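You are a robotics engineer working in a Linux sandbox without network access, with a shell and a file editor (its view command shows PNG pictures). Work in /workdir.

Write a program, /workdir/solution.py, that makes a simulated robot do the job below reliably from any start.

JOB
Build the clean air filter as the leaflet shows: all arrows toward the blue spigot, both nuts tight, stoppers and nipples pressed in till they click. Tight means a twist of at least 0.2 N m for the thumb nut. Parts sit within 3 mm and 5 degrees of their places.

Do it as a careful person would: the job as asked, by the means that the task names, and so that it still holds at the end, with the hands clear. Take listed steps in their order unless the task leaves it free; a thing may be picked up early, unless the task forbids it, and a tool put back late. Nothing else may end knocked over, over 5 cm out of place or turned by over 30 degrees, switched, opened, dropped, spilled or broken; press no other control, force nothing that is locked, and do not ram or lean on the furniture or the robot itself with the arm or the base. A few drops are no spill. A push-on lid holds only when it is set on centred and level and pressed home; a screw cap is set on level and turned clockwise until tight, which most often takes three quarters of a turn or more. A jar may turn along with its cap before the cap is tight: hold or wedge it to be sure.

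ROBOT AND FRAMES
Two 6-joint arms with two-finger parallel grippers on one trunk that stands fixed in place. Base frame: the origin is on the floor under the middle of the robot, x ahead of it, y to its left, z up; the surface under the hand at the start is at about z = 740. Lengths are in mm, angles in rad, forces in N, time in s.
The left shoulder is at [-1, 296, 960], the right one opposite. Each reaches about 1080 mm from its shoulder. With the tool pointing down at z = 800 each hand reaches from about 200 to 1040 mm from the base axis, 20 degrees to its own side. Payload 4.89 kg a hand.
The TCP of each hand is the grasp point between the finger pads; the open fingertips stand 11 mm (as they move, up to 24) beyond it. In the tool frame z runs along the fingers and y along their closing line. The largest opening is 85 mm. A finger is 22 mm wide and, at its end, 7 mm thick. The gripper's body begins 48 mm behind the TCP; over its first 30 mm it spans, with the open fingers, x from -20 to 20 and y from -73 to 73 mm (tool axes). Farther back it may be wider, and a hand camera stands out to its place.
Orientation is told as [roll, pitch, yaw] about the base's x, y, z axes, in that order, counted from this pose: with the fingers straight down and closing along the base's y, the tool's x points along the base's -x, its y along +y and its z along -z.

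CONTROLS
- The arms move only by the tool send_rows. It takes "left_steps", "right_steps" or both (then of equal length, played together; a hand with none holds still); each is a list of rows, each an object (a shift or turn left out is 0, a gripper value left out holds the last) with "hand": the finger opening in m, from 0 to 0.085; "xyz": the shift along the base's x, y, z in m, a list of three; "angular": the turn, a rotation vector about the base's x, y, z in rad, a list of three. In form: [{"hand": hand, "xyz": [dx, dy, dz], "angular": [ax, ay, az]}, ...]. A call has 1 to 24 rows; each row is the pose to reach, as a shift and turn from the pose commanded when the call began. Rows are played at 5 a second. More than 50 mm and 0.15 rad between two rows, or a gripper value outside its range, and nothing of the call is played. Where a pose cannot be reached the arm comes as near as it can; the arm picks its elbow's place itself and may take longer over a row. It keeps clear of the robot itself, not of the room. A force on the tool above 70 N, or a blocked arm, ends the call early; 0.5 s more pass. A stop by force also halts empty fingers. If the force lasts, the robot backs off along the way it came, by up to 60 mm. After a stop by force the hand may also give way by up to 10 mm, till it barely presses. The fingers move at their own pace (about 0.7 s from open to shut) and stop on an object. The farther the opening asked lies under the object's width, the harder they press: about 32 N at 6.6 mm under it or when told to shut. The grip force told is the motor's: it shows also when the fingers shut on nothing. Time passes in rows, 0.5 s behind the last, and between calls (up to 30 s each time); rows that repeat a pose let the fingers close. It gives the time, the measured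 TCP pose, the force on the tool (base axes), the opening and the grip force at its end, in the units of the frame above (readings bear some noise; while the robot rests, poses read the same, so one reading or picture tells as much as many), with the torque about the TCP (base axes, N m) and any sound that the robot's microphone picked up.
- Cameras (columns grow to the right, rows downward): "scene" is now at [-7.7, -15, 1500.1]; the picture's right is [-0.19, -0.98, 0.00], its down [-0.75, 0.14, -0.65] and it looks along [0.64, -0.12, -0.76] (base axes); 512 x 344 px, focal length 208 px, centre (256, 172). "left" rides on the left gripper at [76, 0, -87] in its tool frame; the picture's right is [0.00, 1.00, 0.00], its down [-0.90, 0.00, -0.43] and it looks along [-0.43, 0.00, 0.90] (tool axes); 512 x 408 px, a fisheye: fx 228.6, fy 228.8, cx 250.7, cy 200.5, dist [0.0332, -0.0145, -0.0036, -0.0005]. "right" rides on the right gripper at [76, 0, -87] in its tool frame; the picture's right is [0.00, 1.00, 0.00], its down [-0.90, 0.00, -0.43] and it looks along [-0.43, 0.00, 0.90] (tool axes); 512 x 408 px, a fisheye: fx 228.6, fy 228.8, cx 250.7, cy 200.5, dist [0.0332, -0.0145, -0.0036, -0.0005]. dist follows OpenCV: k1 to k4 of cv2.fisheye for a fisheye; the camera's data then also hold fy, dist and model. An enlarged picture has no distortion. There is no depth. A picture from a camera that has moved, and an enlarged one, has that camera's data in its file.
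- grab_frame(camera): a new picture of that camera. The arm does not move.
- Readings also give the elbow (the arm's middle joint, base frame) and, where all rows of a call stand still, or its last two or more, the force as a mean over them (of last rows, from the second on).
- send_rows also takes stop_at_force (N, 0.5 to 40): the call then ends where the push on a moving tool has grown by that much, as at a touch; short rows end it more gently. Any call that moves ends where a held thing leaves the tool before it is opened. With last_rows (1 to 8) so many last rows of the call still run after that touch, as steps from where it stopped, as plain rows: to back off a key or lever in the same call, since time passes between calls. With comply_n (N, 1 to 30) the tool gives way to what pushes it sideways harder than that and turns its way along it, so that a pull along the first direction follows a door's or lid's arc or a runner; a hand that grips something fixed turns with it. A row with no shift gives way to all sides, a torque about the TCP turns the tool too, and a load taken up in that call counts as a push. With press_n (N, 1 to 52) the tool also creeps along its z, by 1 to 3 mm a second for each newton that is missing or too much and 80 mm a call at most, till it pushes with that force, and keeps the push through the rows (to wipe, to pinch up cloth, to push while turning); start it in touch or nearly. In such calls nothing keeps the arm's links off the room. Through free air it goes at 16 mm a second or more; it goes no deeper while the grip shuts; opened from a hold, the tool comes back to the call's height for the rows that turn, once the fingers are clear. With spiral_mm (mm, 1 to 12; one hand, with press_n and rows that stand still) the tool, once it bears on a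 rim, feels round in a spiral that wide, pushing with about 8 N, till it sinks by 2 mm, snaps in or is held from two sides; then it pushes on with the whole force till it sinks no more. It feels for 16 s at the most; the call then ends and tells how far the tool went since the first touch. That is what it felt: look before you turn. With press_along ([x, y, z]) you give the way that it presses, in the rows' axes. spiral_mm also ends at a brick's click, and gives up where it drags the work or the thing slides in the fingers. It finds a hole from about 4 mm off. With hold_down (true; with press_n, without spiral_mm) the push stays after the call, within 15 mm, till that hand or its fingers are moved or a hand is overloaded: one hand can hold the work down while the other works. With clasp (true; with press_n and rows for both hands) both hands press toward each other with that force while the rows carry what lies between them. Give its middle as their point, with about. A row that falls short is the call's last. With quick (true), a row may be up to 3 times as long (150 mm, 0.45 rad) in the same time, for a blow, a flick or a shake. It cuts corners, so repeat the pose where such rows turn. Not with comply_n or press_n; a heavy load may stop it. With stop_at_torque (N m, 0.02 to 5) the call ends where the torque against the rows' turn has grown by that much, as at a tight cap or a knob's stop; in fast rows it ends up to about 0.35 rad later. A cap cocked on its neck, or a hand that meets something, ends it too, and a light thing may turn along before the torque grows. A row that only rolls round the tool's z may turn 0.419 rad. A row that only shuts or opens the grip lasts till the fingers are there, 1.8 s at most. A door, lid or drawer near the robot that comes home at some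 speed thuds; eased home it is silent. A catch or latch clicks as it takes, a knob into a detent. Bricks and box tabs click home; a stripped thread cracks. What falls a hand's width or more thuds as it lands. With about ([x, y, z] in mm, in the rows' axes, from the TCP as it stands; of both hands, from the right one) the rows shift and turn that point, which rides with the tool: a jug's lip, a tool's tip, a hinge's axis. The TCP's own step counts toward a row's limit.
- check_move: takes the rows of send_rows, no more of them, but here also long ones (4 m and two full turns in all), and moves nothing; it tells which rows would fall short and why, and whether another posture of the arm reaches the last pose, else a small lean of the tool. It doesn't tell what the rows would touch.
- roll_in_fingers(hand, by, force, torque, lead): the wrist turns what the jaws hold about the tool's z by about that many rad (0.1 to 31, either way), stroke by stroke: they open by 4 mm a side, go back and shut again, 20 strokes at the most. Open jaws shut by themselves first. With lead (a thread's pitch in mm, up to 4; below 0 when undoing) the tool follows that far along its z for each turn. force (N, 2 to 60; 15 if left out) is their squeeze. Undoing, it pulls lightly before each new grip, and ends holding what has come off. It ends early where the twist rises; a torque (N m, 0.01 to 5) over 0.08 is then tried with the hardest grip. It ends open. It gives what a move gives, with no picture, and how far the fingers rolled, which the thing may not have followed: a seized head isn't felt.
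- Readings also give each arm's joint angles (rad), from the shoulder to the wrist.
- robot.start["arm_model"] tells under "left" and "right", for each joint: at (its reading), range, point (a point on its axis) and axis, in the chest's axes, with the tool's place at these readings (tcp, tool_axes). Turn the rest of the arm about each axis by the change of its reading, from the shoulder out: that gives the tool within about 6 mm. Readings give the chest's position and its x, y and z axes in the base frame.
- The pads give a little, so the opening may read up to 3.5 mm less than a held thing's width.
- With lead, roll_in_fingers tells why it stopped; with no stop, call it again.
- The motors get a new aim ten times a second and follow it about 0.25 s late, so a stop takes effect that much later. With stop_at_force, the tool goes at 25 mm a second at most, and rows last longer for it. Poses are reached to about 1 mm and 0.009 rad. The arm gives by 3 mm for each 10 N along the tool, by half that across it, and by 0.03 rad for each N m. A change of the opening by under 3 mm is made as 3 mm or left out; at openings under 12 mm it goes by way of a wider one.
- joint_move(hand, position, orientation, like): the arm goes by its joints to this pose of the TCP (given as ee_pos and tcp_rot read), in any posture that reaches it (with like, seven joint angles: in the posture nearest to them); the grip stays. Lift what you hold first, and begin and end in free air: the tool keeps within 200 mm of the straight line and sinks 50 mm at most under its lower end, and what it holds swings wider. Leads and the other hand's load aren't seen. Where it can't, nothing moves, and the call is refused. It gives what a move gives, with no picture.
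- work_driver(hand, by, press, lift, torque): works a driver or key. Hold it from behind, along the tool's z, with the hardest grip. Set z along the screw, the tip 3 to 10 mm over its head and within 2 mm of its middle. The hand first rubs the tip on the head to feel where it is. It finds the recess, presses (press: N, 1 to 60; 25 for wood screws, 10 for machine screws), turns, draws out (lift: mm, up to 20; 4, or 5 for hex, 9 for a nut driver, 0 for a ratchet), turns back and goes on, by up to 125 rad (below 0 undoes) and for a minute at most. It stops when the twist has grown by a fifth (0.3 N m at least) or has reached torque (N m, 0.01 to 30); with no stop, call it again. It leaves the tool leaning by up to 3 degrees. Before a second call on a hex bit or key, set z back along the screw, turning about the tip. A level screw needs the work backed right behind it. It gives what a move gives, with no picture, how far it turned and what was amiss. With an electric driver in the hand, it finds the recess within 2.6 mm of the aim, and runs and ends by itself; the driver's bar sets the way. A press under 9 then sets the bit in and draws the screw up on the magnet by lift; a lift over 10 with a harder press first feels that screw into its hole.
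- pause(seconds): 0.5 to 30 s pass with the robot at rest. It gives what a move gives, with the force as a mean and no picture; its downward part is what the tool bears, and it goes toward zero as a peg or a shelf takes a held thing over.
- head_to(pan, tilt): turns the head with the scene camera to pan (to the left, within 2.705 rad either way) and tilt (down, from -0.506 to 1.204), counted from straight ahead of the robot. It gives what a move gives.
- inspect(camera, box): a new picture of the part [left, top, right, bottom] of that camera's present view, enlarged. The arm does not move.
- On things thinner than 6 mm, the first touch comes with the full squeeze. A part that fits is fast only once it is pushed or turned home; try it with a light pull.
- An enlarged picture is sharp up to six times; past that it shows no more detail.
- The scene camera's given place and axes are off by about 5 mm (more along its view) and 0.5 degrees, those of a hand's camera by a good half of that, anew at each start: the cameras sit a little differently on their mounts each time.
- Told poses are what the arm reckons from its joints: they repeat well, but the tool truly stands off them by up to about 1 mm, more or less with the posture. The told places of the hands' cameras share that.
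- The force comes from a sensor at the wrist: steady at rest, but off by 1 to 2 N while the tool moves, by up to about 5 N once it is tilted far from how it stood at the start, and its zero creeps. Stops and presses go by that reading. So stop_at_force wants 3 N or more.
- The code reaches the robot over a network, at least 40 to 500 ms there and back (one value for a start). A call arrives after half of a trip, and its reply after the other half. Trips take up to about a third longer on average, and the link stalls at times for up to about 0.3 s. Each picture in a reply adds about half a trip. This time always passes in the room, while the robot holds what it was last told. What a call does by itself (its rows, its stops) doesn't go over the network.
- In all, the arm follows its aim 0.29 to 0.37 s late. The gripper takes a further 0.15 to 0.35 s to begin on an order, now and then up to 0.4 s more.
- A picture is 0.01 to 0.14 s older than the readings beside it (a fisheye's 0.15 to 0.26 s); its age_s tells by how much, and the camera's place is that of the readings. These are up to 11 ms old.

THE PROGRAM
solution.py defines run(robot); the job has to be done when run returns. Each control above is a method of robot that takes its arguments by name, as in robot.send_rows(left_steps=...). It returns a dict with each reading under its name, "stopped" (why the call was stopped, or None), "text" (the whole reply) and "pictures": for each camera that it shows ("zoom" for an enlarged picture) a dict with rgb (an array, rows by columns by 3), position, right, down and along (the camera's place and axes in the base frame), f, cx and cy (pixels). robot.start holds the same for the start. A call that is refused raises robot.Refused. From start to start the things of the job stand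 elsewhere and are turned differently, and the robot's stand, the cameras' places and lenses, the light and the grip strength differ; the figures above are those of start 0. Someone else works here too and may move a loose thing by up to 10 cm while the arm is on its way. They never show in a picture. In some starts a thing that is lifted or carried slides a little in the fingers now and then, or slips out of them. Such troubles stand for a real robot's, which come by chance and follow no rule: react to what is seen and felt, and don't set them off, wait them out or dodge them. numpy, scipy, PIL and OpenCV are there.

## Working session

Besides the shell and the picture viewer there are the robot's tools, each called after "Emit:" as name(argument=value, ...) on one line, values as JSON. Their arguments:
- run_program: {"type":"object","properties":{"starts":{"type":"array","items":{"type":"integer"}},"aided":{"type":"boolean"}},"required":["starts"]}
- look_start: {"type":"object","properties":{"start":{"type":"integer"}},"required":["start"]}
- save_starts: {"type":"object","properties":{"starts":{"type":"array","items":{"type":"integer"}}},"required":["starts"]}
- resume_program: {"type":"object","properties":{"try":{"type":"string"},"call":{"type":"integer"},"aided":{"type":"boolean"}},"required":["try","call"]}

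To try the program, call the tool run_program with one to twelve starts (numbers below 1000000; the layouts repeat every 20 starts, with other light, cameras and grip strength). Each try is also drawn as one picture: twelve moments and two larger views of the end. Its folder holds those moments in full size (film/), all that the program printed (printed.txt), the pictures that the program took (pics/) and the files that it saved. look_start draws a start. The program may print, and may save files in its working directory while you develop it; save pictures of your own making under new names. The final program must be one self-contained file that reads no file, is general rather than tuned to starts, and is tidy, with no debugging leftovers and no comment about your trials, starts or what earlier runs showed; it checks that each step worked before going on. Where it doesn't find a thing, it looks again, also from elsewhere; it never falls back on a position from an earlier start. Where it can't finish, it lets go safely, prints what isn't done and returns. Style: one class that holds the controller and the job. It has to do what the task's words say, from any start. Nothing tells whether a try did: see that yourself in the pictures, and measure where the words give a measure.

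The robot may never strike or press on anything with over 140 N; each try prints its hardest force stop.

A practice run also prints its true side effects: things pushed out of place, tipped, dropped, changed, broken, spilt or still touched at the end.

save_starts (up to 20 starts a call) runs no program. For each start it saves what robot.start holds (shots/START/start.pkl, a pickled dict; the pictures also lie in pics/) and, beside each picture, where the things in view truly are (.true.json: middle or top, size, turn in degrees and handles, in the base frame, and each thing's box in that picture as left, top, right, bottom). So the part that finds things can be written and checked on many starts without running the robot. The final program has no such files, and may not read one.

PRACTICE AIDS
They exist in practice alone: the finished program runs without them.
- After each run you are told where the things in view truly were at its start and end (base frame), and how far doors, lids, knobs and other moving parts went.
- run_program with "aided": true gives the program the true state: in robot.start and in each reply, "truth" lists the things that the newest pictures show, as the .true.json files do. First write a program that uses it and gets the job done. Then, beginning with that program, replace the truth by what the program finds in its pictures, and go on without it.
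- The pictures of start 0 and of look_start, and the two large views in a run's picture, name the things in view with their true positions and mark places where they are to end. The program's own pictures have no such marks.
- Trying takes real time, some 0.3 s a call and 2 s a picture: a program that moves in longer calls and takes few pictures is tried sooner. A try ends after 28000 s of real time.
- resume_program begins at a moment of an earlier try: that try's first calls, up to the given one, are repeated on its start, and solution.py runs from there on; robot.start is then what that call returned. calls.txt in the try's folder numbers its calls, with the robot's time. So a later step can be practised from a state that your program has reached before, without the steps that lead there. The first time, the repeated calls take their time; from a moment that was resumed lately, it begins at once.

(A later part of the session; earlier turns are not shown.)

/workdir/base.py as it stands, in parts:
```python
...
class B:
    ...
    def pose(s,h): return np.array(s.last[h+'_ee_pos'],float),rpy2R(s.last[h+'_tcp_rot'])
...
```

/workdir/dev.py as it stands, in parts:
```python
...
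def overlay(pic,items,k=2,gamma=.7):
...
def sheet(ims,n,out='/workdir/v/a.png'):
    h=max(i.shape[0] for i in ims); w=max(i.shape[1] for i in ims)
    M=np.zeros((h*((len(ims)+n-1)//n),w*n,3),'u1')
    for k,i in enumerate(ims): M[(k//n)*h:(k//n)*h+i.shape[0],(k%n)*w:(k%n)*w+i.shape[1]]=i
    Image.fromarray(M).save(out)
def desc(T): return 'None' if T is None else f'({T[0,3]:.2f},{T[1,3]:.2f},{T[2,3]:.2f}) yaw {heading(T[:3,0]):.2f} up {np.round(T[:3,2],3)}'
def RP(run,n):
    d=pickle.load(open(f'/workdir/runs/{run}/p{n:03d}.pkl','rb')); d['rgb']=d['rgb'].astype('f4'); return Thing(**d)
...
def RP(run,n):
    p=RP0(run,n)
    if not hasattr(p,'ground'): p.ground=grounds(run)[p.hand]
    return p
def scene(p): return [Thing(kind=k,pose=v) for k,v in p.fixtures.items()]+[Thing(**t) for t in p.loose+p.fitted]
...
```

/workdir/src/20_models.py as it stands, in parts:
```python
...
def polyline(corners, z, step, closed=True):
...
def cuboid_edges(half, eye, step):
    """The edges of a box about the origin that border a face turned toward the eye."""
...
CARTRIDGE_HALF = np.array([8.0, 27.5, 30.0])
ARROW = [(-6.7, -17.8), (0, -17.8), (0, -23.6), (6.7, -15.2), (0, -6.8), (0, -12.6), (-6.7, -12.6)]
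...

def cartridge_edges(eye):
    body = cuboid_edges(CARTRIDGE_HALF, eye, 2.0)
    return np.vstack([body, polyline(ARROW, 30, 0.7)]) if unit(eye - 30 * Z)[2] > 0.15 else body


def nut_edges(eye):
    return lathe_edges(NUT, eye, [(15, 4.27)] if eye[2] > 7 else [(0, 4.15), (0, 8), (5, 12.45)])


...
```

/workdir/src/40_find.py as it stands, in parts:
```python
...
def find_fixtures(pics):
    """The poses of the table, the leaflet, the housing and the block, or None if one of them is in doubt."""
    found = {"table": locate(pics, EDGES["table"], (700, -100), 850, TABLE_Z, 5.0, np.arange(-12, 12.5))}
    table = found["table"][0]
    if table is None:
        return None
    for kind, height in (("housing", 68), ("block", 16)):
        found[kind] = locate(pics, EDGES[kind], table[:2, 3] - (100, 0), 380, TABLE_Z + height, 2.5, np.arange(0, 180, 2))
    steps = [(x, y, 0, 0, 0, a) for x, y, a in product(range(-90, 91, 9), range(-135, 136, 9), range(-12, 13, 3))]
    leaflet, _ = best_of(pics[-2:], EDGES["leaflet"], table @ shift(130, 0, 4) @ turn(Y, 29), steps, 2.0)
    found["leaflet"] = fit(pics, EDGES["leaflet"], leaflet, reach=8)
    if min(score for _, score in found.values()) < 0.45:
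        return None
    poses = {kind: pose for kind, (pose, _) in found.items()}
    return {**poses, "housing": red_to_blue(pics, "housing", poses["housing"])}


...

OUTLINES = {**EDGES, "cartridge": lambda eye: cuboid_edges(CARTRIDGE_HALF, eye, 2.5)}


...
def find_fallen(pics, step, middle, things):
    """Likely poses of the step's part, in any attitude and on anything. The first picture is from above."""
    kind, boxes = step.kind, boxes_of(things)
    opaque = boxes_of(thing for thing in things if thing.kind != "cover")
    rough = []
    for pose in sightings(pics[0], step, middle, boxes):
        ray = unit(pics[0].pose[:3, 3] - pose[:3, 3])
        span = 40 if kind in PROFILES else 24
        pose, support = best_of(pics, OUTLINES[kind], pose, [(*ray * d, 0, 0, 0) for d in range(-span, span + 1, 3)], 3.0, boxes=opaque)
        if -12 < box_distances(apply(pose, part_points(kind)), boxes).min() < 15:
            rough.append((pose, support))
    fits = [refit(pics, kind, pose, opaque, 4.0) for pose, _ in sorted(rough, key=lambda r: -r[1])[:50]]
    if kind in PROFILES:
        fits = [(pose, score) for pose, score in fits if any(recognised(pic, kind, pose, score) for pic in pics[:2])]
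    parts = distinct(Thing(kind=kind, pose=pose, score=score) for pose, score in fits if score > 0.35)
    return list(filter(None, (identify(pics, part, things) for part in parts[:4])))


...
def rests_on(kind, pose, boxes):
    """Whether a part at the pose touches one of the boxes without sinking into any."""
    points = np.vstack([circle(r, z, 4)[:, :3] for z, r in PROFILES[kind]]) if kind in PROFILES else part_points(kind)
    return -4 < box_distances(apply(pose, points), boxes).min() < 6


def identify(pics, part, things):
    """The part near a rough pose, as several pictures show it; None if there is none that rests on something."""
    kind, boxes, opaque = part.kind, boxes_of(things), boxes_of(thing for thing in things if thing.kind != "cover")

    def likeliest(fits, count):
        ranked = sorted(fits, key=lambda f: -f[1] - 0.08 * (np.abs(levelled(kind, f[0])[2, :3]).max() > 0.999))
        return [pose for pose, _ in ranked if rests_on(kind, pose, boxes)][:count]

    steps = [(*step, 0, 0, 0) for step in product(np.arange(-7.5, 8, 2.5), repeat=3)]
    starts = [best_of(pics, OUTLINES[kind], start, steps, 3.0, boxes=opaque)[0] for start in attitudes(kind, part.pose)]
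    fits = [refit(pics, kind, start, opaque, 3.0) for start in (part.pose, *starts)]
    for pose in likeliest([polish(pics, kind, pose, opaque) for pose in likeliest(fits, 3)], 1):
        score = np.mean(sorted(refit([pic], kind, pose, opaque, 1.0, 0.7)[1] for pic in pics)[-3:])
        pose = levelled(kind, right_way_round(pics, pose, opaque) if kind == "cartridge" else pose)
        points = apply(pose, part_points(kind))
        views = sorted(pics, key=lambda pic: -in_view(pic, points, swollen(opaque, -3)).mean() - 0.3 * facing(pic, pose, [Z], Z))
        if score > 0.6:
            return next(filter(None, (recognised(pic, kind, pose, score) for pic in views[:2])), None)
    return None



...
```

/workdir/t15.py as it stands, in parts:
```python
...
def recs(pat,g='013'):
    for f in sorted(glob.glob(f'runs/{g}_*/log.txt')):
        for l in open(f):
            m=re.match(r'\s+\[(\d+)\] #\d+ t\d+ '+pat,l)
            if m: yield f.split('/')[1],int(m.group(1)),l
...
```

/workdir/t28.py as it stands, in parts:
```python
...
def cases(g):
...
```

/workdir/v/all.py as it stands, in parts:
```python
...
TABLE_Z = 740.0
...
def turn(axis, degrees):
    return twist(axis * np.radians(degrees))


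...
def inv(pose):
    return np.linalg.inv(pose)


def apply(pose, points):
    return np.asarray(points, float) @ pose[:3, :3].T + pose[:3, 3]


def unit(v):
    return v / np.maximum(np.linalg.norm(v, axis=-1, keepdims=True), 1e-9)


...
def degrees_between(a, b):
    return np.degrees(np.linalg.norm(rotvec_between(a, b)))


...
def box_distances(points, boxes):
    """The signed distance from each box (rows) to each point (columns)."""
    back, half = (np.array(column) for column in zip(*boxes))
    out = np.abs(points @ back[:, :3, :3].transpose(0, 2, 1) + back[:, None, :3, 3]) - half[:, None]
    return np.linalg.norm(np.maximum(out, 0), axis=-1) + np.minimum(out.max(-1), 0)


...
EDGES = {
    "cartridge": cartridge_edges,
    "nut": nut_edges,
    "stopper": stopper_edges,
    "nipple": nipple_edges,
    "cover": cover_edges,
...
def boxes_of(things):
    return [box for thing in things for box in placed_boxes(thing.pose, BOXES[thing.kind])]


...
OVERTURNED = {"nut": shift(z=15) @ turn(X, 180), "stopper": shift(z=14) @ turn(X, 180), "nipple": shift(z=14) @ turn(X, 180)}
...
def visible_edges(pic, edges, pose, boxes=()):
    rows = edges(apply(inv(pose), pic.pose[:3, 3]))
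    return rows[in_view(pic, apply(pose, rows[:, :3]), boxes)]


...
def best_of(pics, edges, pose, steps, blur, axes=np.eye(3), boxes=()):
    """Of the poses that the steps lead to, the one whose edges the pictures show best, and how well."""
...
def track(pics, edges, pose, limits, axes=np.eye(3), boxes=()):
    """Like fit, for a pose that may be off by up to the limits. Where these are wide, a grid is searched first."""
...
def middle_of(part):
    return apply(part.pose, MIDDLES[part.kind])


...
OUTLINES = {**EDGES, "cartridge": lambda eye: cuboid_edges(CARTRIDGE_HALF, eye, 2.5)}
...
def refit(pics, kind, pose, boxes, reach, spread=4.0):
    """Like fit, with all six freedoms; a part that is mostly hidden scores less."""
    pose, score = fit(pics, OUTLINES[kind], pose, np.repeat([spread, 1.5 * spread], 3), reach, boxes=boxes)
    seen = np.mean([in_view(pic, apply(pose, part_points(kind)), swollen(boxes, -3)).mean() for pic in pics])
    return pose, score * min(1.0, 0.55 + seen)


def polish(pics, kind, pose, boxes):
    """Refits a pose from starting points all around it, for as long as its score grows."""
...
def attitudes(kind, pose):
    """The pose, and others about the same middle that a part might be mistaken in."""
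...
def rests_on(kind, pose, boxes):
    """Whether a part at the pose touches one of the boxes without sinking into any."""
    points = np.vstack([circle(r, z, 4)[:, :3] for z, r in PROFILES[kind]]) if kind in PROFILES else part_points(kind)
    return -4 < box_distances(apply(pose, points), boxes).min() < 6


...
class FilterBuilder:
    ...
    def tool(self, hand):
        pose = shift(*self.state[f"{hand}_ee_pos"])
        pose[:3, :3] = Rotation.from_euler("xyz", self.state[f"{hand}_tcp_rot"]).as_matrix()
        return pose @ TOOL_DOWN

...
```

```bash
cd /workdir && for s in 711 715; do echo == $s; awk '/INJECT nipple/{f=1} f' runs/018_start$s/log.txt | grep -E "INJECT|PLAN|TROUBLE|SURVEY t|examine|confirm|grasp " | cut -c1-200 | head -22; done
```

```text
== 711
INJECT nipple row 15/29 tool (581.3,-155.2,891.1) yaw 113.8 up [ 0.41  0.48 -0.78]
TROUBLE [169] #571 t1631.4 blue nipple: the held thing left the tool (injected); tool (581.3,-155.2,891.1) yaw 113.8 up [ 0.41  0.48 -0.78] w 0.0
  [180] #595 t1705 examine nipple 0.74 d [-0.44 -0.3   0.72] r [-0.    0.    0.04] (561.9,-70.0,825.3) yaw -174.9 up [ 0.99  0.1  -0.  ]
SURVEY t 1705.2 [180] blue ni 562,-70 0.74 MISSING []
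  [184] #604 t1731 examine nipple 0.75 d [ 0.08 -0.24 -0.31] r [-0.    0.    0.27] (562.0,-70.2,825.0) yaw -172.6 up [ 0.99  0.11 -0.  ]
PLAN blue nipple at [561.99 -70.21 824.95] up [ 0.99  0.11 -0.  ] left w16 o30 tilt 40>50 cam high cost 11.0 direct 0.6s #604
  [185] #607 t1750 confirm nipple fill 0.94 [-0.4   0.49 -0.13   nan] 0.81 d [12.9   1.69  0.  ] r [  0.     0.   179.84] 
PLAN blue nipple at [574.89 -68.51 824.95] up [-0.99 -0.11  0.  ] left w16 o30 tilt 40>50 cam high cost 10.4 direct 0.5s #607
  [186] #610 t1760 confirm nipple fill 0.98 [-0.53  0.5  -0.02   nan] 0.86 d [-12.89  -1.41   0.  ] r [  0.     0.   179.95] 
PLAN blue nipple at [562.   -69.92 824.95] up [ 0.99  0.11 -0.  ] left w16 o30 tilt 40>50 cam high cost 11.0 direct 0.6s #610
  [187] #613 t1771 confirm nipple fill 0.93 [-0.4   0.48 -0.13   nan] 0.80 d [13.08  1.44  0.  ] r [  0.     0.   179.98] 
PLAN blue nipple at [575.08 -68.48 824.95] up [-0.99 -0.1   0.  ] left w16 o30 tilt 40>50 cam high cost 10.4 direct 0.5s #613
  [188] #616 t1782 confirm nipple fill 0.98 [-0.5   0.5  -0.03   nan] 0.86 d [-13.19  -1.46   0.  ] r [  -0.     -0.   -179.96] 
TROUBLE [189] #617 t1781.7 blue nipple: it does not lie still; tool (553.3,-70.6,873.6) yaw -174.2 up [ 0.64  0.07 -0.77] w 50.0
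  [200] #640 t1849 examine nipple 0.75 d [0.06 0.22 0.32] r [-0.    0.    0.38] (562.0,-70.2,825.3) yaw -176.7 up [ 0.99  0.11 -0.  ]
SURVEY t 1848.6 [200] blue ni 562,-70 0.75 MISSING []
  [204] #649 t1875 examine nipple 0.74 d [ 0.03  0.16 -0.3 ] r [-0.   -0.   -0.13] (562.0,-70.0,825.0) yaw -174.0 up [ 0.99  0.1  -0.  ]
PLAN blue nipple at [562.05 -70.03 824.98] up [ 0.99  0.11 -0.  ] left w16 o30 tilt 40>50 cam high cost 11.0 direct 0.6s #649
  [205] #652 t1894 confirm nipple fill 0.94 [-0.42  0.48 -0.13   nan] 0.83 d [13.49  1.5   0.  ] r [  0.     0.   179.97] 
PLAN blue nipple at [575.54 -68.53 824.98] up [-0.99 -0.1   0.  ] left w16 o30 tilt 40>50 cam high cost 10.4 direct 0.4s #652
  [206] #655 t1904 confirm nipple fill 0.98 [-0.51  0.49 -0.03   nan] 0.86 d [-14.07  -1.6    0.  ] r [  -0.     -0.   -179.93] 
PLAN blue nipple at [561.47 -70.12 824.98] up [ 0.99  0.11 -0.  ] left w16 o30 tilt 40>50 cam high cost 11.0 direct 0.6s #655
== 715
INJECT nipple row 6/41 tool (786.9,-97.5,894.7) yaw -103.2 up [ 0.06 -0.35 -0.94]
TROUBLE [141] #533 t1617.3 red nipple: the held thing left the tool (injected); tool (786.9,-97.5,894.7) yaw -103.2 up [ 0.06 -0.35 -0.94] w 0.0
SURVEY t 1627.6 [144] red nip 807,-187 0.75; blue ni 533,184 0.72 MISSING []
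  [148] #549 t1661 examine nipple 0.79 d [ 0.2  -0.61 -0.44] r [-0.   -0.    0.24] (807.6,-187.2,747.6) yaw -87.9 up [ 0.03  1.   -0.  ]
TROUBLE [149] #550 t1661.0 red nipple: no way to take it was found; tool (807.9,-180.6,882.1) yaw -90.1 up [ 0.01  0.5  -0.87] w 84.9
SURVEY t 1700.3 [152] red nip 808,-186 0.74; blue ni 533,184 0.72 MISSING []
  [156] #567 t1736 examine nipple 0.81 d [-0.   -0.46 -0.54] r [ 0.    0.   -0.04] (808.4,-186.3,747.5) yaw -88.4 up [0.03 1.   0.  ]
TROUBLE [157] #568 t1736.1 red nipple: no way to take it was found; tool (808.3,-179.7,881.8) yaw -89.6 up [-0.    0.5  -0.87] w 84.9
SURVEY t 1775.3 [160] red nip 809,-186 0.74; blue ni 533,184 0.72 MISSING []
  [164] #585 t1811 examine nipple 0.80 d [-0.34 -0.07 -0.56] r [-0.    0.   -0.12] (808.4,-186.2,747.4) yaw -90.6 up [0.03 1.   0.  ]
TROUBLE [165] #586 t1811.1 red nipple: no way to take it was found; tool (809.0,-180.4,882.2) yaw -89.9 up [ 0.    0.5  -0.87] w 84.9
SURVEY t 1849.7 [168] red nip 809,-186 0.74; blue ni 533,184 0.72 MISSING []
  [172] #603 t1884 examine nipple 0.81 d [-0.23 -0.16 -1.1 ] r [-0.  0.  0.] (808.5,-186.1,746.9) yaw -93.0 up [0.03 1.   0.  ]
TROUBLE [173] #604 t1883.5 red nipple: no way to take it was found; tool (808.2,-179.7,882.1) yaw -89.8 up [-0.    0.5  -0.86] w 84.9
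SURVEY t 1922.2 [175] red nip 809,-186 0.74; blue ni 533,184 0.72 MISSING []
  [179] #620 t1958 examine nipple 0.81 d [-0.23 -0.12 -1.02] r [ 0.    0.   -0.23] (808.5,-186.1,747.0) yaw -97.6 up [0.04 1.   0.  ]
TROUBLE [180] #621 t1958.0 red nipple: no way to take it was found; tool (808.9,-179.2,882.2) yaw -90.3 up [ 0.    0.5  -0.86] w 84.9
SURVEY t 1997.3 [183] red nip 809,-186 0.74; blue ni 533,184 0.72 MISSING []
  [187] #638 t2033 examine nipple 0.80 d [-0.3  -0.17 -0.93] r [-0.   -0.   -0.08] (808.5,-186.2,747.1) yaw -90.3 up [0.03 1.   0.  ]
TROUBLE [188] #639 t2032.7 red nipple: no way to take it was found; tool (809.4,-179.9,881.9) yaw -90.4 up [ 0.    0.5  -0.87] w 84.9
SURVEY t 2072.0 [191] red nip 809,-186 0.74; blue ni 533,184 0.72 MISSING []
  [195] #656 t2107 examine nipple 0.81 d [-0.16 -0.22 -1.06] r [-0.   -0.   -0.07] (808.4,-186.1,746.9) yaw 80.1 up [0.03 1.   0.  ]
```

```bash
cd /workdir && cat > t34.py <<'E'
from dev import *
ims=[]
for n in (185,186):
    p=RP('018_start711',n); things=scene(p); part=[t for t in things if t.kind=='nipple' and np.linalg.norm(middle_of(t)-p.point)<3][0]
    boxes=boxes_of(t for t in things if t is not part)
    ims.append(overlay(p,[],1))
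    for g in (part.pose,part.pose@OVERTURNED['nipple']):
        T,s=track([p],EDGES['nipple'],g,(9,9,0,0,0,12),boxes=boxes); print(n,desc(T),s,len(visible_edges(p,EDGES['nipple'],T,boxes)),len(visible_edges(p,EDGES['nipple'],T)))
        ims.append(overlay(p,[('nipple',T)],1))
for n in (181,182,183): ims.append(overlay(RP('018_start711',n),[],1))
for n in (145,146,147): ims.append(overlay(RP('018_start715',n),[],1))
sheet([cv2.resize(i,(400,400)) for i in ims],3)
E
python3 t34.py
```

```text
185 (561.07,-69.99,824.95) yaw -172.78 up [ 0.99  0.11 -0.  ] 0.740232302021276 150 244
185 (574.89,-68.51,824.95) yaw -172.75 up [-0.99 -0.11  0.  ] 0.8088457702567543 106 134
186 (574.79,-68.56,824.95) yaw -172.73 up [-0.99 -0.11  0.  ] 0.47288072178096374 247 247
186 (562.00,-69.92,824.95) yaw -172.80 up [ 0.99  0.1  -0.  ] 0.8595123740265708 134 134
```

View /workdir/v/a.png

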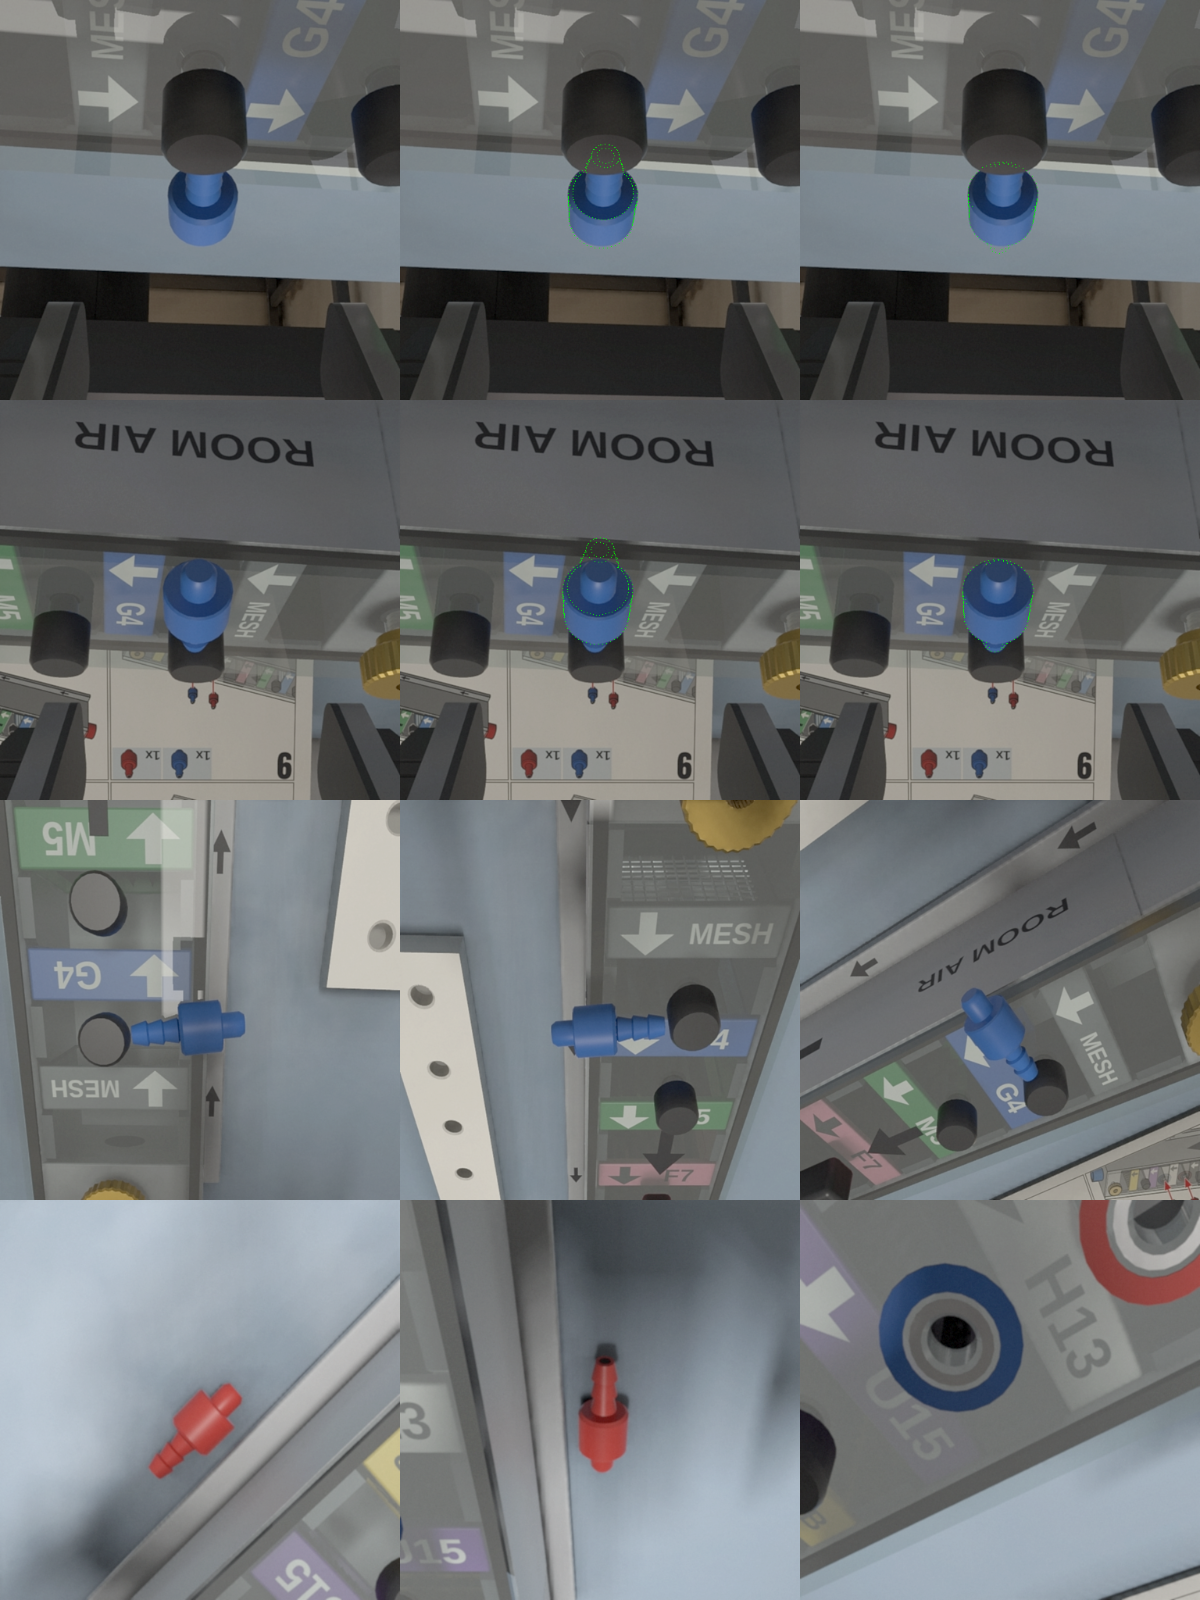

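```bash
cd /workdir && cp -r src src_018 && python3 - <<'E'
import re
p='src/20_models.py'; s=open(p).read()
s=s.replace('''def nut_edges(eye):''','''def frame_edges(eye):
    """A cartridge's edges without the arrow, but with the window and the seams of its frame."""
    rows = [cuboid_edges(CARTRIDGE_HALF, eye, 2.5)]
    x, y = np.sign(eye[:2]) * CARTRIDGE_HALF[:2]
    if abs(unit(eye - x * X)[0]) > 0.3:
        rows.append(polyline([(x, -23.5, -26), (x, 23.5, -26), (x, 23.5, 26), (x, -23.5, 26)], 0, 4))
    if unit(eye - y * Y)[1] * np.sign(y) > 0.3:
        rows += [polyline([(-7, y), (7, y)], z, 2, closed=False) for z in (-26, 26)]
    return np.vstack(rows)


def nut_edges(eye):''',1)
open(p,'w').write(s)
p='src/40_find.py'; s=open(p).read()
s=s.replace('''OUTLINES = {**EDGES, "cartridge": lambda eye: cuboid_edges(CARTRIDGE_HALF, eye, 2.5)}
''','''OUTLINES = {**EDGES, "cartridge": frame_edges}


def screens(things):
    """The boxes that may hide a part: not the table under it, and not the clear cover."""
    return boxes_of(thing for thing in things if thing.kind not in ("table", "cover"))
''')
s=s.replace('''    kind, boxes = step.kind, boxes_of(things)
    opaque = boxes_of(thing for thing in things if thing.kind != "cover")
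''','''    kind, boxes, opaque = step.kind, boxes_of(things), screens(things)
''')
s=s.replace('''boxes_of(things), boxes_of(thing for thing in things if thing.kind != "cover")''','''boxes_of(things), screens(things)''')
s=s.replace('''    return -4 < box_distances(apply(pose, points), boxes).min() < 6
''','''    points = apply(pose, points)
    return -4 < box_distances(points, boxes).min() < 6 and points[:, 2].min() > TABLE_Z - 3
''')
s=s.replace("    return None\n\n\n\ndef cover_at","    return None\n\n\ndef cover_at")
open(p,'w').write(s)
E
cat > t35.py <<'E'
# cartridges on recorded close views
from t28 import *
part=int(sys.argv[1]); out=[]; i=0
for g in sys.argv[2:]:
  for run,n,kind,was,pics,T,things in cases(g):
    if kind!='cartridge': continue
    i+=1
    if i%2!=part or (run[-3:] in('717',) and n>80): continue
    t=time.time(); r=identify(pics,Thing(kind=kind,pose=T),things)
    print(run[3:],n,len(pics),'was',was,f'z{T[2,3]:.0f} up{T[2,:3].round(1)}','now',r and (round(r.score,2),desc(r.pose),r.pose[2,:3].round(2)),f'{time.time()-t:.0f}s',flush=True)
    out.append((run,n,kind,r.pose if r else T,r and r.score))
pickle.dump(out,open(f'v/exam{part}.pkl','wb'))
E
(OMP_NUM_THREADS=1 python3 t35.py 0 015 016 017 018 > v/o0.txt 2>&1 & OMP_NUM_THREADS=1 python3 t35.py 1 015 016 017 018 > v/o1.txt 2>&1; wait); sort -k1,1 -k2,2n v/o0.txt v/o1.txt | sed 's/np.float64//;s/array//' | cut -c1-190
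```

```text
_start404 36 3 was 0.81 z746 up[ 1. -0.  0.] now ((0.73), '(619.32,-454.32,747.56) yaw -174.38 up [ 0.71 -0.7   0.  ]', ([1., 0., 0.])) 5s
_start405 65 4 was 0.98 z748 up[-1.  0. -0.] now ((0.93), '(649.36,146.19,747.97) yaw -79.18 up [0.98 0.22 0.  ]', ([-1., -0.,  0.])) 7s
_start408 50 4 was 0.92 z816 up[ 1.  0. -0.] now ((0.87), '(731.44,-102.53,815.74) yaw 174.76 up [-0.27 -0.96  0.  ]', ([-1.,  0.,  0.])) 6s
_start412 43 4 was 0.83 z837 up[0. 0. 1.] now ((0.79), '(600.39,-51.87,837.82) yaw -77.44 up [-0.  0.  1.]', ([-0., -0.,  1.])) 7s
_start418 54 4 was 0.91 z747 up[ 1. -0. -0.] now ((0.81), '(863.05,-133.95,747.61) yaw 18.16 up [ 0.99 -0.15  0.  ]', ([-1.,  0.,  0.])) 8s
_start418 79 3 was 0.79 z742 up[-1.  0.  0.] now ((0.8), '(822.35,-365.45,746.32) yaw 124.04 up [-0.67  0.74  0.  ]', ([-1., -0.,  0.])) 7s
_start502 77 4 was 0.87 z748 up[1. 0. 0.] now ((0.81), '(581.12,-288.74,748.08) yaw -21.61 up [ 0.77 -0.63 -0.  ]', ([-1.,  0., -0.])) 7s
_start506 37 4 was 0.0 z761 up[ 0.9  0.  -0.5] now ((0.82), '(434.12,243.76,748.28) yaw 160.07 up [-1. -0.  0.]', ([-1.,  0.,  0.])) 10s
_start506 69 4 was 0.84 z748 up[1. 0. 0.] now ((0.82), '(434.07,243.78,748.21) yaw -4.98 up [-1. -0.  0.]', ([-1., -0.,  0.])) 7s
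_start612 35 4 was 0.91 z770 up[0. 0. 1.] now ((0.86), '(577.02,198.88,770.24) yaw -4.54 up [-0.  0.  1.]', ([-0.,  0.,  1.])) 9s
_start616 51 4 was 0.8 z747 up[-1. -0.  0.] now ((0.78), '(606.29,-227.60,747.81) yaw 102.93 up [-0.66 -0.75  0.  ]', ([-1., -0.,  0.])) 9s
_start616 55 4 was 0.81 z748 up[ 1. -0.  0.] now ((0.78), '(606.12,-227.57,748.08) yaw 29.44 up [-0.66 -0.75  0.  ]', ([-1., -0.,  0.])) 8s
_start616 60 3 was 0.83 z770 up[0. 0. 1.] now ((0.8), '(543.88,-395.62,768.95) yaw -135.49 up [0. 0. 1.]', ([-0.,  0.,  1.])) 9s
_start702 52 4 was 0.93 z747 up[-1. -0. -0.] now ((0.82), '(592.01,-388.67,747.32) yaw -74.53 up [-0.2  -0.98 -0.  ]', ([-1.,  0., -0.])) 9s
_start702 56 4 was 0.93 z747 up[-1. -0. -0.] now ((0.84), '(592.03,-388.45,747.36) yaw -81.16 up [-0.2  -0.98 -0.  ]', ([-1.,  0., -0.])) 8s
_start702 62 4 was 0.88 z768 up[ 0. -0. -1.] now ((0.86), '(615.93,-435.81,767.00) yaw -90.13 up [-1.  0.  0.]', ([-0.,  1.,  0.])) 8s
_start702 68 4 was 0.88 z768 up[0. 0. 1.] now ((0.86), '(619.56,-438.32,769.22) yaw -90.43 up [-0.  0.  1.]', ([0., 0., 1.])) 8s
_start704 37 4 was 0.78 z767 up[-0.  0. -1.] now ((0.8), '(676.57,-173.99,767.00) yaw 170.36 up [-0.17 -0.99  0.  ]', ([-0., -1.,  0.])) 10s
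_start704 41 4 was 0.0 z765 up[-0.  0. -1.] now ((0.8), '(676.48,-173.85,767.07) yaw 170.36 up [-0.17 -0.99 -0.  ]', ([-0., -1., -0.])) 10s
_start704 47 4 was 0.0 z748 up[1. 0. 0.] now ((0.74), '(849.63,243.14,748.54) yaw -142.31 up [-1.    0.01  0.  ]', ([1., 0., 0.])) 10s
_start704 60 4 was 0.7 z748 up[1. 0. 0.] now ((0.73), '(849.74,242.69,748.58) yaw 18.15 up [-1.    0.01  0.  ]', ([ 1., -0.,  0.])) 8s
_start704 64 4 was 0.68 z746 up[1. 0. 0.] now ((0.74), '(849.76,242.84,748.60) yaw 22.03 up [-1.    0.01  0.  ]', ([1., 0., 0.])) 10s
_start704 70 4 was 0.87 z770 up[ 0.  0. -1.] now ((0.78), '(849.19,245.60,768.07) yaw 89.33 up [ 1.   -0.01 -0.  ]', ([ 0.,  1., -0.])) 7s
_start704 76 4 was 0.0 z748 up[-1. -0.  0.] now ((0.74), '(850.25,242.01,748.62) yaw -25.13 up [-1.    0.01 -0.  ]', ([ 1.,  0., -0.])) 9s
_start704 82 4 was 0.87 z770 up[-0.  0. -1.] now ((0.78), '(853.26,245.98,768.16) yaw -89.93 up [-1. -0.  0.]', ([-0.,  1.,  0.])) 7s
_start704 89 4 was 0.7 z748 up[ 1. -0.  0.] now None 11s
_start704 95 4 was 0.88 z770 up[-0.  0. -1.] now ((0.8), '(850.68,236.83,768.04) yaw -90.44 up [-1.    0.01  0.  ]', ([-0.,  1.,  0.])) 7s
_start704 101 4 was 0.64 z748 up[-1.  0. -0.] now ((0.72), '(849.66,241.82,748.61) yaw 99.45 up [ 1.  0. -0.]', ([-1.,  0., -0.])) 9s
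_start704 114 4 was 0.72 z748 up[-1.   0.1 -0. ] now ((0.74), '(849.91,241.56,748.34) yaw -69.68 up [ 1. -0. -0.]', ([-1.,  0., -0.])) 10s
_start704 118 4 was 0.69 z746 up[-1. -0. -0.] now ((0.73), '(849.86,241.55,748.41) yaw -47.37 up [ 1. -0. -0.]', ([-1., -0., -0.])) 7s
_start704 124 4 was 0.87 z768 up[-0.  0. -1.] now ((0.77), '(850.75,243.84,768.22) yaw -89.97 up [-1. -0.  0.]', ([-0.,  1.,  0.])) 8s
_start704 130 4 was 0.66 z748 up[-1.  0.  0.] now ((0.7), '(849.38,243.24,749.03) yaw -8.53 up [ 1. -0.  0.]', ([-1., -0.,  0.])) 8s
_start709 44 4 was 0.86 z748 up[ 1. -0.  0.] now ((0.81), '(555.09,-414.89,747.71) yaw 113.03 up [-0.79  0.61  0.  ]', ([ 1., -0.,  0.])) 7s
_start709 51 4 was 0.86 z748 up[-1. -0.  0.] now ((0.81), '(555.01,-414.96,747.78) yaw -96.86 up [-0.79  0.61  0.  ]', ([1., 0., 0.])) 8s
_start709 57 4 was 0.86 z770 up[0. 0. 1.] now ((0.83), '(800.76,185.20,770.07) yaw -90.24 up [-0.  0.  1.]', ([ 0., -0.,  1.])) 8s
_start711 64 4 was 0.93 z755 up[1.  0.  0.3] now ((0.92), '(469.58,-36.64,755.58) yaw -130.43 up [0.63 0.73 0.27]', ([ 0.96, -0.  ,  0.27])) 9s
_start711 68 4 was 0.94 z756 up[1.  0.  0.3] now ((0.92), '(469.54,-36.50,755.53) yaw -130.35 up [0.63 0.73 0.27]', ([ 0.96, -0.  ,  0.27])) 10s
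_start711 74 4 was 0.95 z770 up[0. 0. 1.] now ((0.91), '(700.54,127.47,769.93) yaw 0.13 up [ 0. -0.  1.]', ([0., 0., 1.])) 8s
_start713 34 4 was 0.0 z757 up[-0.9  0.4  0. ] now ((0.75), '(570.69,-458.83,747.65) yaw -8.23 up [-0.79  0.61  0.  ]', ([ 1., -0.,  0.])) 9s
_start713 66 4 was 0.0 z746 up[-1. -0.  0.] now ((0.72), '(570.78,-458.85,747.78) yaw -83.94 up [-0.79  0.61  0.  ]', ([ 1., -0.,  0.])) 7s
_start713 70 4 was 0.74 z746 up[1. 0. 0.] now ((0.72), '(570.71,-458.98,747.62) yaw 95.30 up [-0.79  0.61  0.  ]', ([ 1., -0.,  0.])) 7s
_start713 74 4 was 0.74 z748 up[-1. -0.  0.] now ((0.74), '(570.75,-458.82,747.52) yaw 102.96 up [-0.79  0.61 -0.  ]', ([ 1., -0., -0.])) 8s
_start713 80 4 was 0.79 z770 up[0. 0. 1.] now ((0.78), '(557.72,-453.46,769.13) yaw 135.83 up [-0. -0.  1.]', ([0., 0., 1.])) 8s
_start714 65 4 was 0.78 z779 up[0.  1.  0.3] now ((0.76), '(630.08,-132.01,779.44) yaw -90.43 up [-0.96  0.01  0.27]', ([0.  , 0.96, 0.27])) 9s
_start714 69 4 was 0.75 z779 up[-0.   1.   0.3] now ((0.71), '(630.01,-131.98,779.93) yaw -90.25 up [-0.96  0.01  0.27]', ([0.01, 0.96, 0.27])) 8s
_start714 75 4 was 0.86 z770 up[0. 0. 1.] now ((0.82), '(804.02,284.53,769.59) yaw 135.74 up [ 0. -0.  1.]', ([0., 0., 1.])) 8s
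_start715 56 4 was 0.86 z771 up[0.  1.  0.2] now ((0.8), '(599.20,35.47,772.09) yaw -100.93 up [-0.97  0.19  0.15]', ([0.03, 0.99, 0.15])) 9s
_start715 60 4 was 0.87 z772 up[0.  1.  0.1] now ((0.8), '(598.78,35.42,771.76) yaw -101.31 up [-0.97  0.2   0.15]', ([0.03, 0.99, 0.15])) 10s
_start715 66 4 was 0.92 z770 up[0. 0. 1.] now ((0.9), '(790.94,238.50,769.80) yaw 179.73 up [0. 0. 1.]', ([-0., -0.,  1.])) 8s
_start717 56 4 was 0.93 z752 up[-1.   0.1 -0. ] now ((0.9), '(654.71,-33.16,752.41) yaw 13.41 up [ 0.13 -0.99 -0.02]', ([-0.99,  0.17, -0.02])) 8s
_start717 60 4 was 0.93 z752 up[-1.   0.2 -0. ] now ((0.9), '(654.84,-33.23,752.46) yaw 12.42 up [ 0.13 -0.99 -0.01]', ([-0.99,  0.16, -0.01])) 7s
_start717 66 4 was 0.87 z768 up[-0.  0. -1.] now ((0.83), '(793.60,226.95,767.44) yaw 89.91 up [-1.  0.  0.]', ([ 0., -1.,  0.])) 7s
_start717 72 4 was 0.97 z748 up[-1. -0.  0.] now ((0.92), '(794.63,223.53,748.20) yaw -5.65 up [ 1. -0. -0.]', ([-1., -0., -0.])) 8s
_start717 78 4 was 0.86 z768 up[-0.  0. -1.] now ((0.82), '(792.68,218.49,767.76) yaw 89.71 up [-1.    0.01 -0.  ]', ([-0., -1., -0.])) 7s
```

```bash
cd /workdir && python3 - <<'E'
p='src/20_models.py'; s=open(p).read()
a=s.index('def cartridge_edges'); b=s.index('def frame_edges'); c=s.index('def nut_edges')
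s=s[:a]+s[b:c]+'''def cartridge_edges(eye):
    if unit(eye - 30 * Z)[2] < 0.15:
        return frame_edges(eye)
    return np.vstack([cuboid_edges(CARTRIDGE_HALF, eye, 2.0), polyline(ARROW, 30, 0.7)])


'''+s[c:]
open(p,'w').write(s)
E
cat > t36.py <<'E'
from t15 import *
import sys
old=lambda eye: np.vstack([cuboid_edges(CARTRIDGE_HALF, eye, 2.0), polyline(ARROW, 30, 0.7)]) if unit(eye - 30 * Z)[2] > 0.15 else cuboid_edges(CARTRIDGE_HALF, eye, 2.0)
for g in ('016','018'):
  for run,n,l in recs('grip cartridge',g):
    p=RP(run,n); pose=p.tool@p.held[1]; eye=apply(inv(pose),p.pose[:3,3])
    if unit(eye-30*Z)[2]>0.15: continue
    sight=(p.tool@turn(Y,-35))[:3,:3]; o=[]
    for e in (old,cartridge_edges):
        T,s=track([p],e,pose,(10, 1.5, 12, 2, 16, 2),sight); o.append(f'{s:.2f} d {(inv(p.tool)@T-p.held[1])[:3,3].round(1)} r {degrees_between(T,pose):.1f}')
    print(run,n,' | '.join(o))
E
python3 t36.py | cut -c1-130 | head -60
cat > t37.py <<'E'
from t28 import *
for run,n,kind,was,pics,T,things in cases('018'):
    if run[-3:]=='704' and n==89:
        op=screens(things); boxes=boxes_of(things)
        steps = [(*step, 0, 0, 0) for step in product(np.arange(-7.5, 8, 2.5), repeat=3)]
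        starts = [best_of(pics, OUTLINES[kind], start, steps, 3.0, boxes=op)[0] for start in attitudes(kind, T)]
        fits = sorted([refit(pics, kind, start, op, 3.0) for start in (T, *starts)],key=lambda f:-f[1])
        for P,s in fits[:8]: print(round(s,2),desc(P),rests_on(kind,P,boxes)); P,s=polish(pics,kind,P,op); print('    ',round(s,2),desc(P),rests_on(kind,P,boxes),[round(refit([pic], kind, P, op, 1.0, 0.7)[1],2) for pic in pics])
E
python3 t37.py
```

```text
016_start502 79 0.93 d [0.1 0.9 1.4] r 0.4 | 0.89 d [0.2 0.9 1.1] r 0.5
018_start702 58 0.98 d [-0.9 -0.6  0.8] r 0.3 | 0.90 d [-0.9 -0.6  0.8] r 0.3
018_start702 64 0.66 d [-0.9 -1.1  1. ] r 1.1 | 0.64 d [-1.1 -1.2  1.2] r 1.0
018_start702 79 0.88 d [ 1.3 -0.8 -0.4] r 1.4 | 0.78 d [ 1.3 -0.7 -0.6] r 1.3
018_start704 43 0.75 d [-7.1  0.7  9.3] r 1.0 | 0.55 d [-1.6 -1.2  2.3] r 1.1
018_start704 66 0.74 d [ 0.3 -1.   0.1] r 0.3 | 0.68 d [ 0.3 -1.1  0. ] r 0.5
018_start704 72 0.83 d [-8.2  0.8 12.8] r 1.6 | 0.68 d [-8.3  0.8 12.8] r 1.8
018_start704 78 0.74 d [-0.6  1.  -0.8] r 1.3 | 0.62 d [-0.5  1.  -1.2] r 0.6
018_start704 85 0.73 d [-3.3 -0.4  6. ] r 1.7 | 0.55 d [-2.1 -0.8  4.3] r 1.6
018_start704 91 0.94 d [-4.5  0.8  9. ] r 1.4 | 0.67 d [-0.3 -1.2  0.3] r 0.3
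018_start704 97 0.62 d [ 1.4  0.9 -0.2] r 1.6 | 0.53 d [ 1.3  0.9 -0.6] r 3.4
018_start704 120 0.98 d [-1.1 -0.   2.3] r 0.3 | 0.90 d [-1.   0.   2.3] r 0.1
018_start704 126 0.65 d [0.8 0.  0.5] r 3.5 | 0.53 d [0.9 0.  0.4] r 3.8
018_start711 42 0.86 d [-0.2  0.6  1.1] r 0.4 | 0.84 d [-0.1  0.6  1. ] r 0.4
018_start714 93 0.91 d [-0.7 -0.4  1.5] r 1.2 | 0.88 d [-0.7 -0.4  1.5] r 1.2
018_start717 62 0.79 d [-0.2  0.3 -0.7] r 0.6 | 0.76 d [-1.2  0.6  1.4] r 0.6
018_start717 68 0.78 d [-3.6 -0.2  5.5] r 0.7 | 0.68 d [-6.8  0.9  9.4] r 0.5
018_start717 74 0.80 d [-4.3 -0.   7.9] r 0.4 | 0.69 d [-5.4 -0.   6.9] r 1.0
018_start717 80 0.75 d [-7.   0.4 10.1] r 1.0 | 0.60 d [ 1.6  1.  -0.6] r 1.4
018_start717 86 0.88 d [ 0.8  0.1 -1.7] r 0.4 | 0.69 d [-0.5  0.8  1. ] r 0.2
018_start717 92 0.73 d [ 1.9  0.8 -1. ] r 0.7 | 0.61 d [ 2.   0.8 -1. ] r 0.8
018_start717 98 0.95 d [-0.9 -0.   0.9] r 0.9 | 0.76 d [-2.2 -0.1  0.3] r 2.2
018_start717 104 0.79 d [-6.7  0.7  9.3] r 0.5 | 0.66 d [-6.8  0.7  9.5] r 0.2
018_start717 110 0.95 d [-1.  -0.2  1.1] r 1.1 | 0.68 d [-0.7 -0.2  0.6] r 0.5
018_start717 116 0.78 d [-6.6 -0.1  9.4] r 0.8 | 0.66 d [-6.6 -0.   9.5] r 0.4
018_start717 122 0.87 d [ 0.9  0.2 -0.7] r 0.6 | 0.69 d [-5.1 -0.6  6.6] r 1.1
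018_start717 128 0.77 d [-6.9  0.5 10. ] r 0.6 | 0.60 d [ 1.6  1.2 -0.3] r 0.8
018_start717 134 0.85 d [ 1.5  0.3 -2.7] r 0.9 | 0.62 d [ 4.4  0.1 -6.3] r 11.1
0.49 (848.59,245.33,749.32) yaw -134.07 up [ 0.   -1.   -0.01] True
     0.51 (848.49,239.59,749.44) yaw 123.63 up [-0.   -1.    0.01] True [0.55, 0.62, 0.59, 0.51]
0.39 (850.05,245.30,746.25) yaw -174.67 up [ 1.   -0.01 -0.09] False
     0.56 (850.57,242.55,749.05) yaw 169.65 up [ 1.   -0.01 -0.02] True [0.71, 0.67, 0.77, 0.68]
0.39 (850.06,245.31,746.24) yaw 4.94 up [ 1.   -0.01 -0.09] False
     0.49 (850.55,241.85,746.28) yaw 88.56 up [ 1.  0. -0.] False [0.73, 0.58, 0.58, 0.55]
0.37 (851.63,241.12,745.52) yaw 78.64 up [0.02 0.99 0.11] False
     0.51 (848.50,239.59,749.43) yaw -56.50 up [ 0.    1.   -0.01] True [0.55, 0.62, 0.59, 0.51]
0.35 (851.12,246.16,742.42) yaw 85.03 up [ 0.01 -0.99  0.1 ] False
     0.51 (848.49,239.59,749.44) yaw 123.59 up [-0.   -1.    0.01] True [0.55, 0.62, 0.59, 0.51]
0.3 (850.84,241.22,746.92) yaw 131.44 up [-0.1   0.99  0.04] True
     0.51 (848.50,239.59,749.43) yaw -56.43 up [ 0.    1.   -0.01] True [0.55, 0.62, 0.59, 0.51]
0.3 (858.02,242.65,767.54) yaw -1.03 up [ 0.02  1.   -0.03] True
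     0.31 (858.04,242.63,767.52) yaw -1.04 up [ 0.02  1.   -0.03] True [0.38, 0.27, 0.32, 0.29]
0.28 (850.65,246.01,742.04) yaw -140.71 up [ 0.99  0.14 -0.05] False
     0.56 (850.57,242.55,749.05) yaw 172.87 up [ 1.   -0.   -0.02] True [0.71, 0.67, 0.77, 0.68]
```

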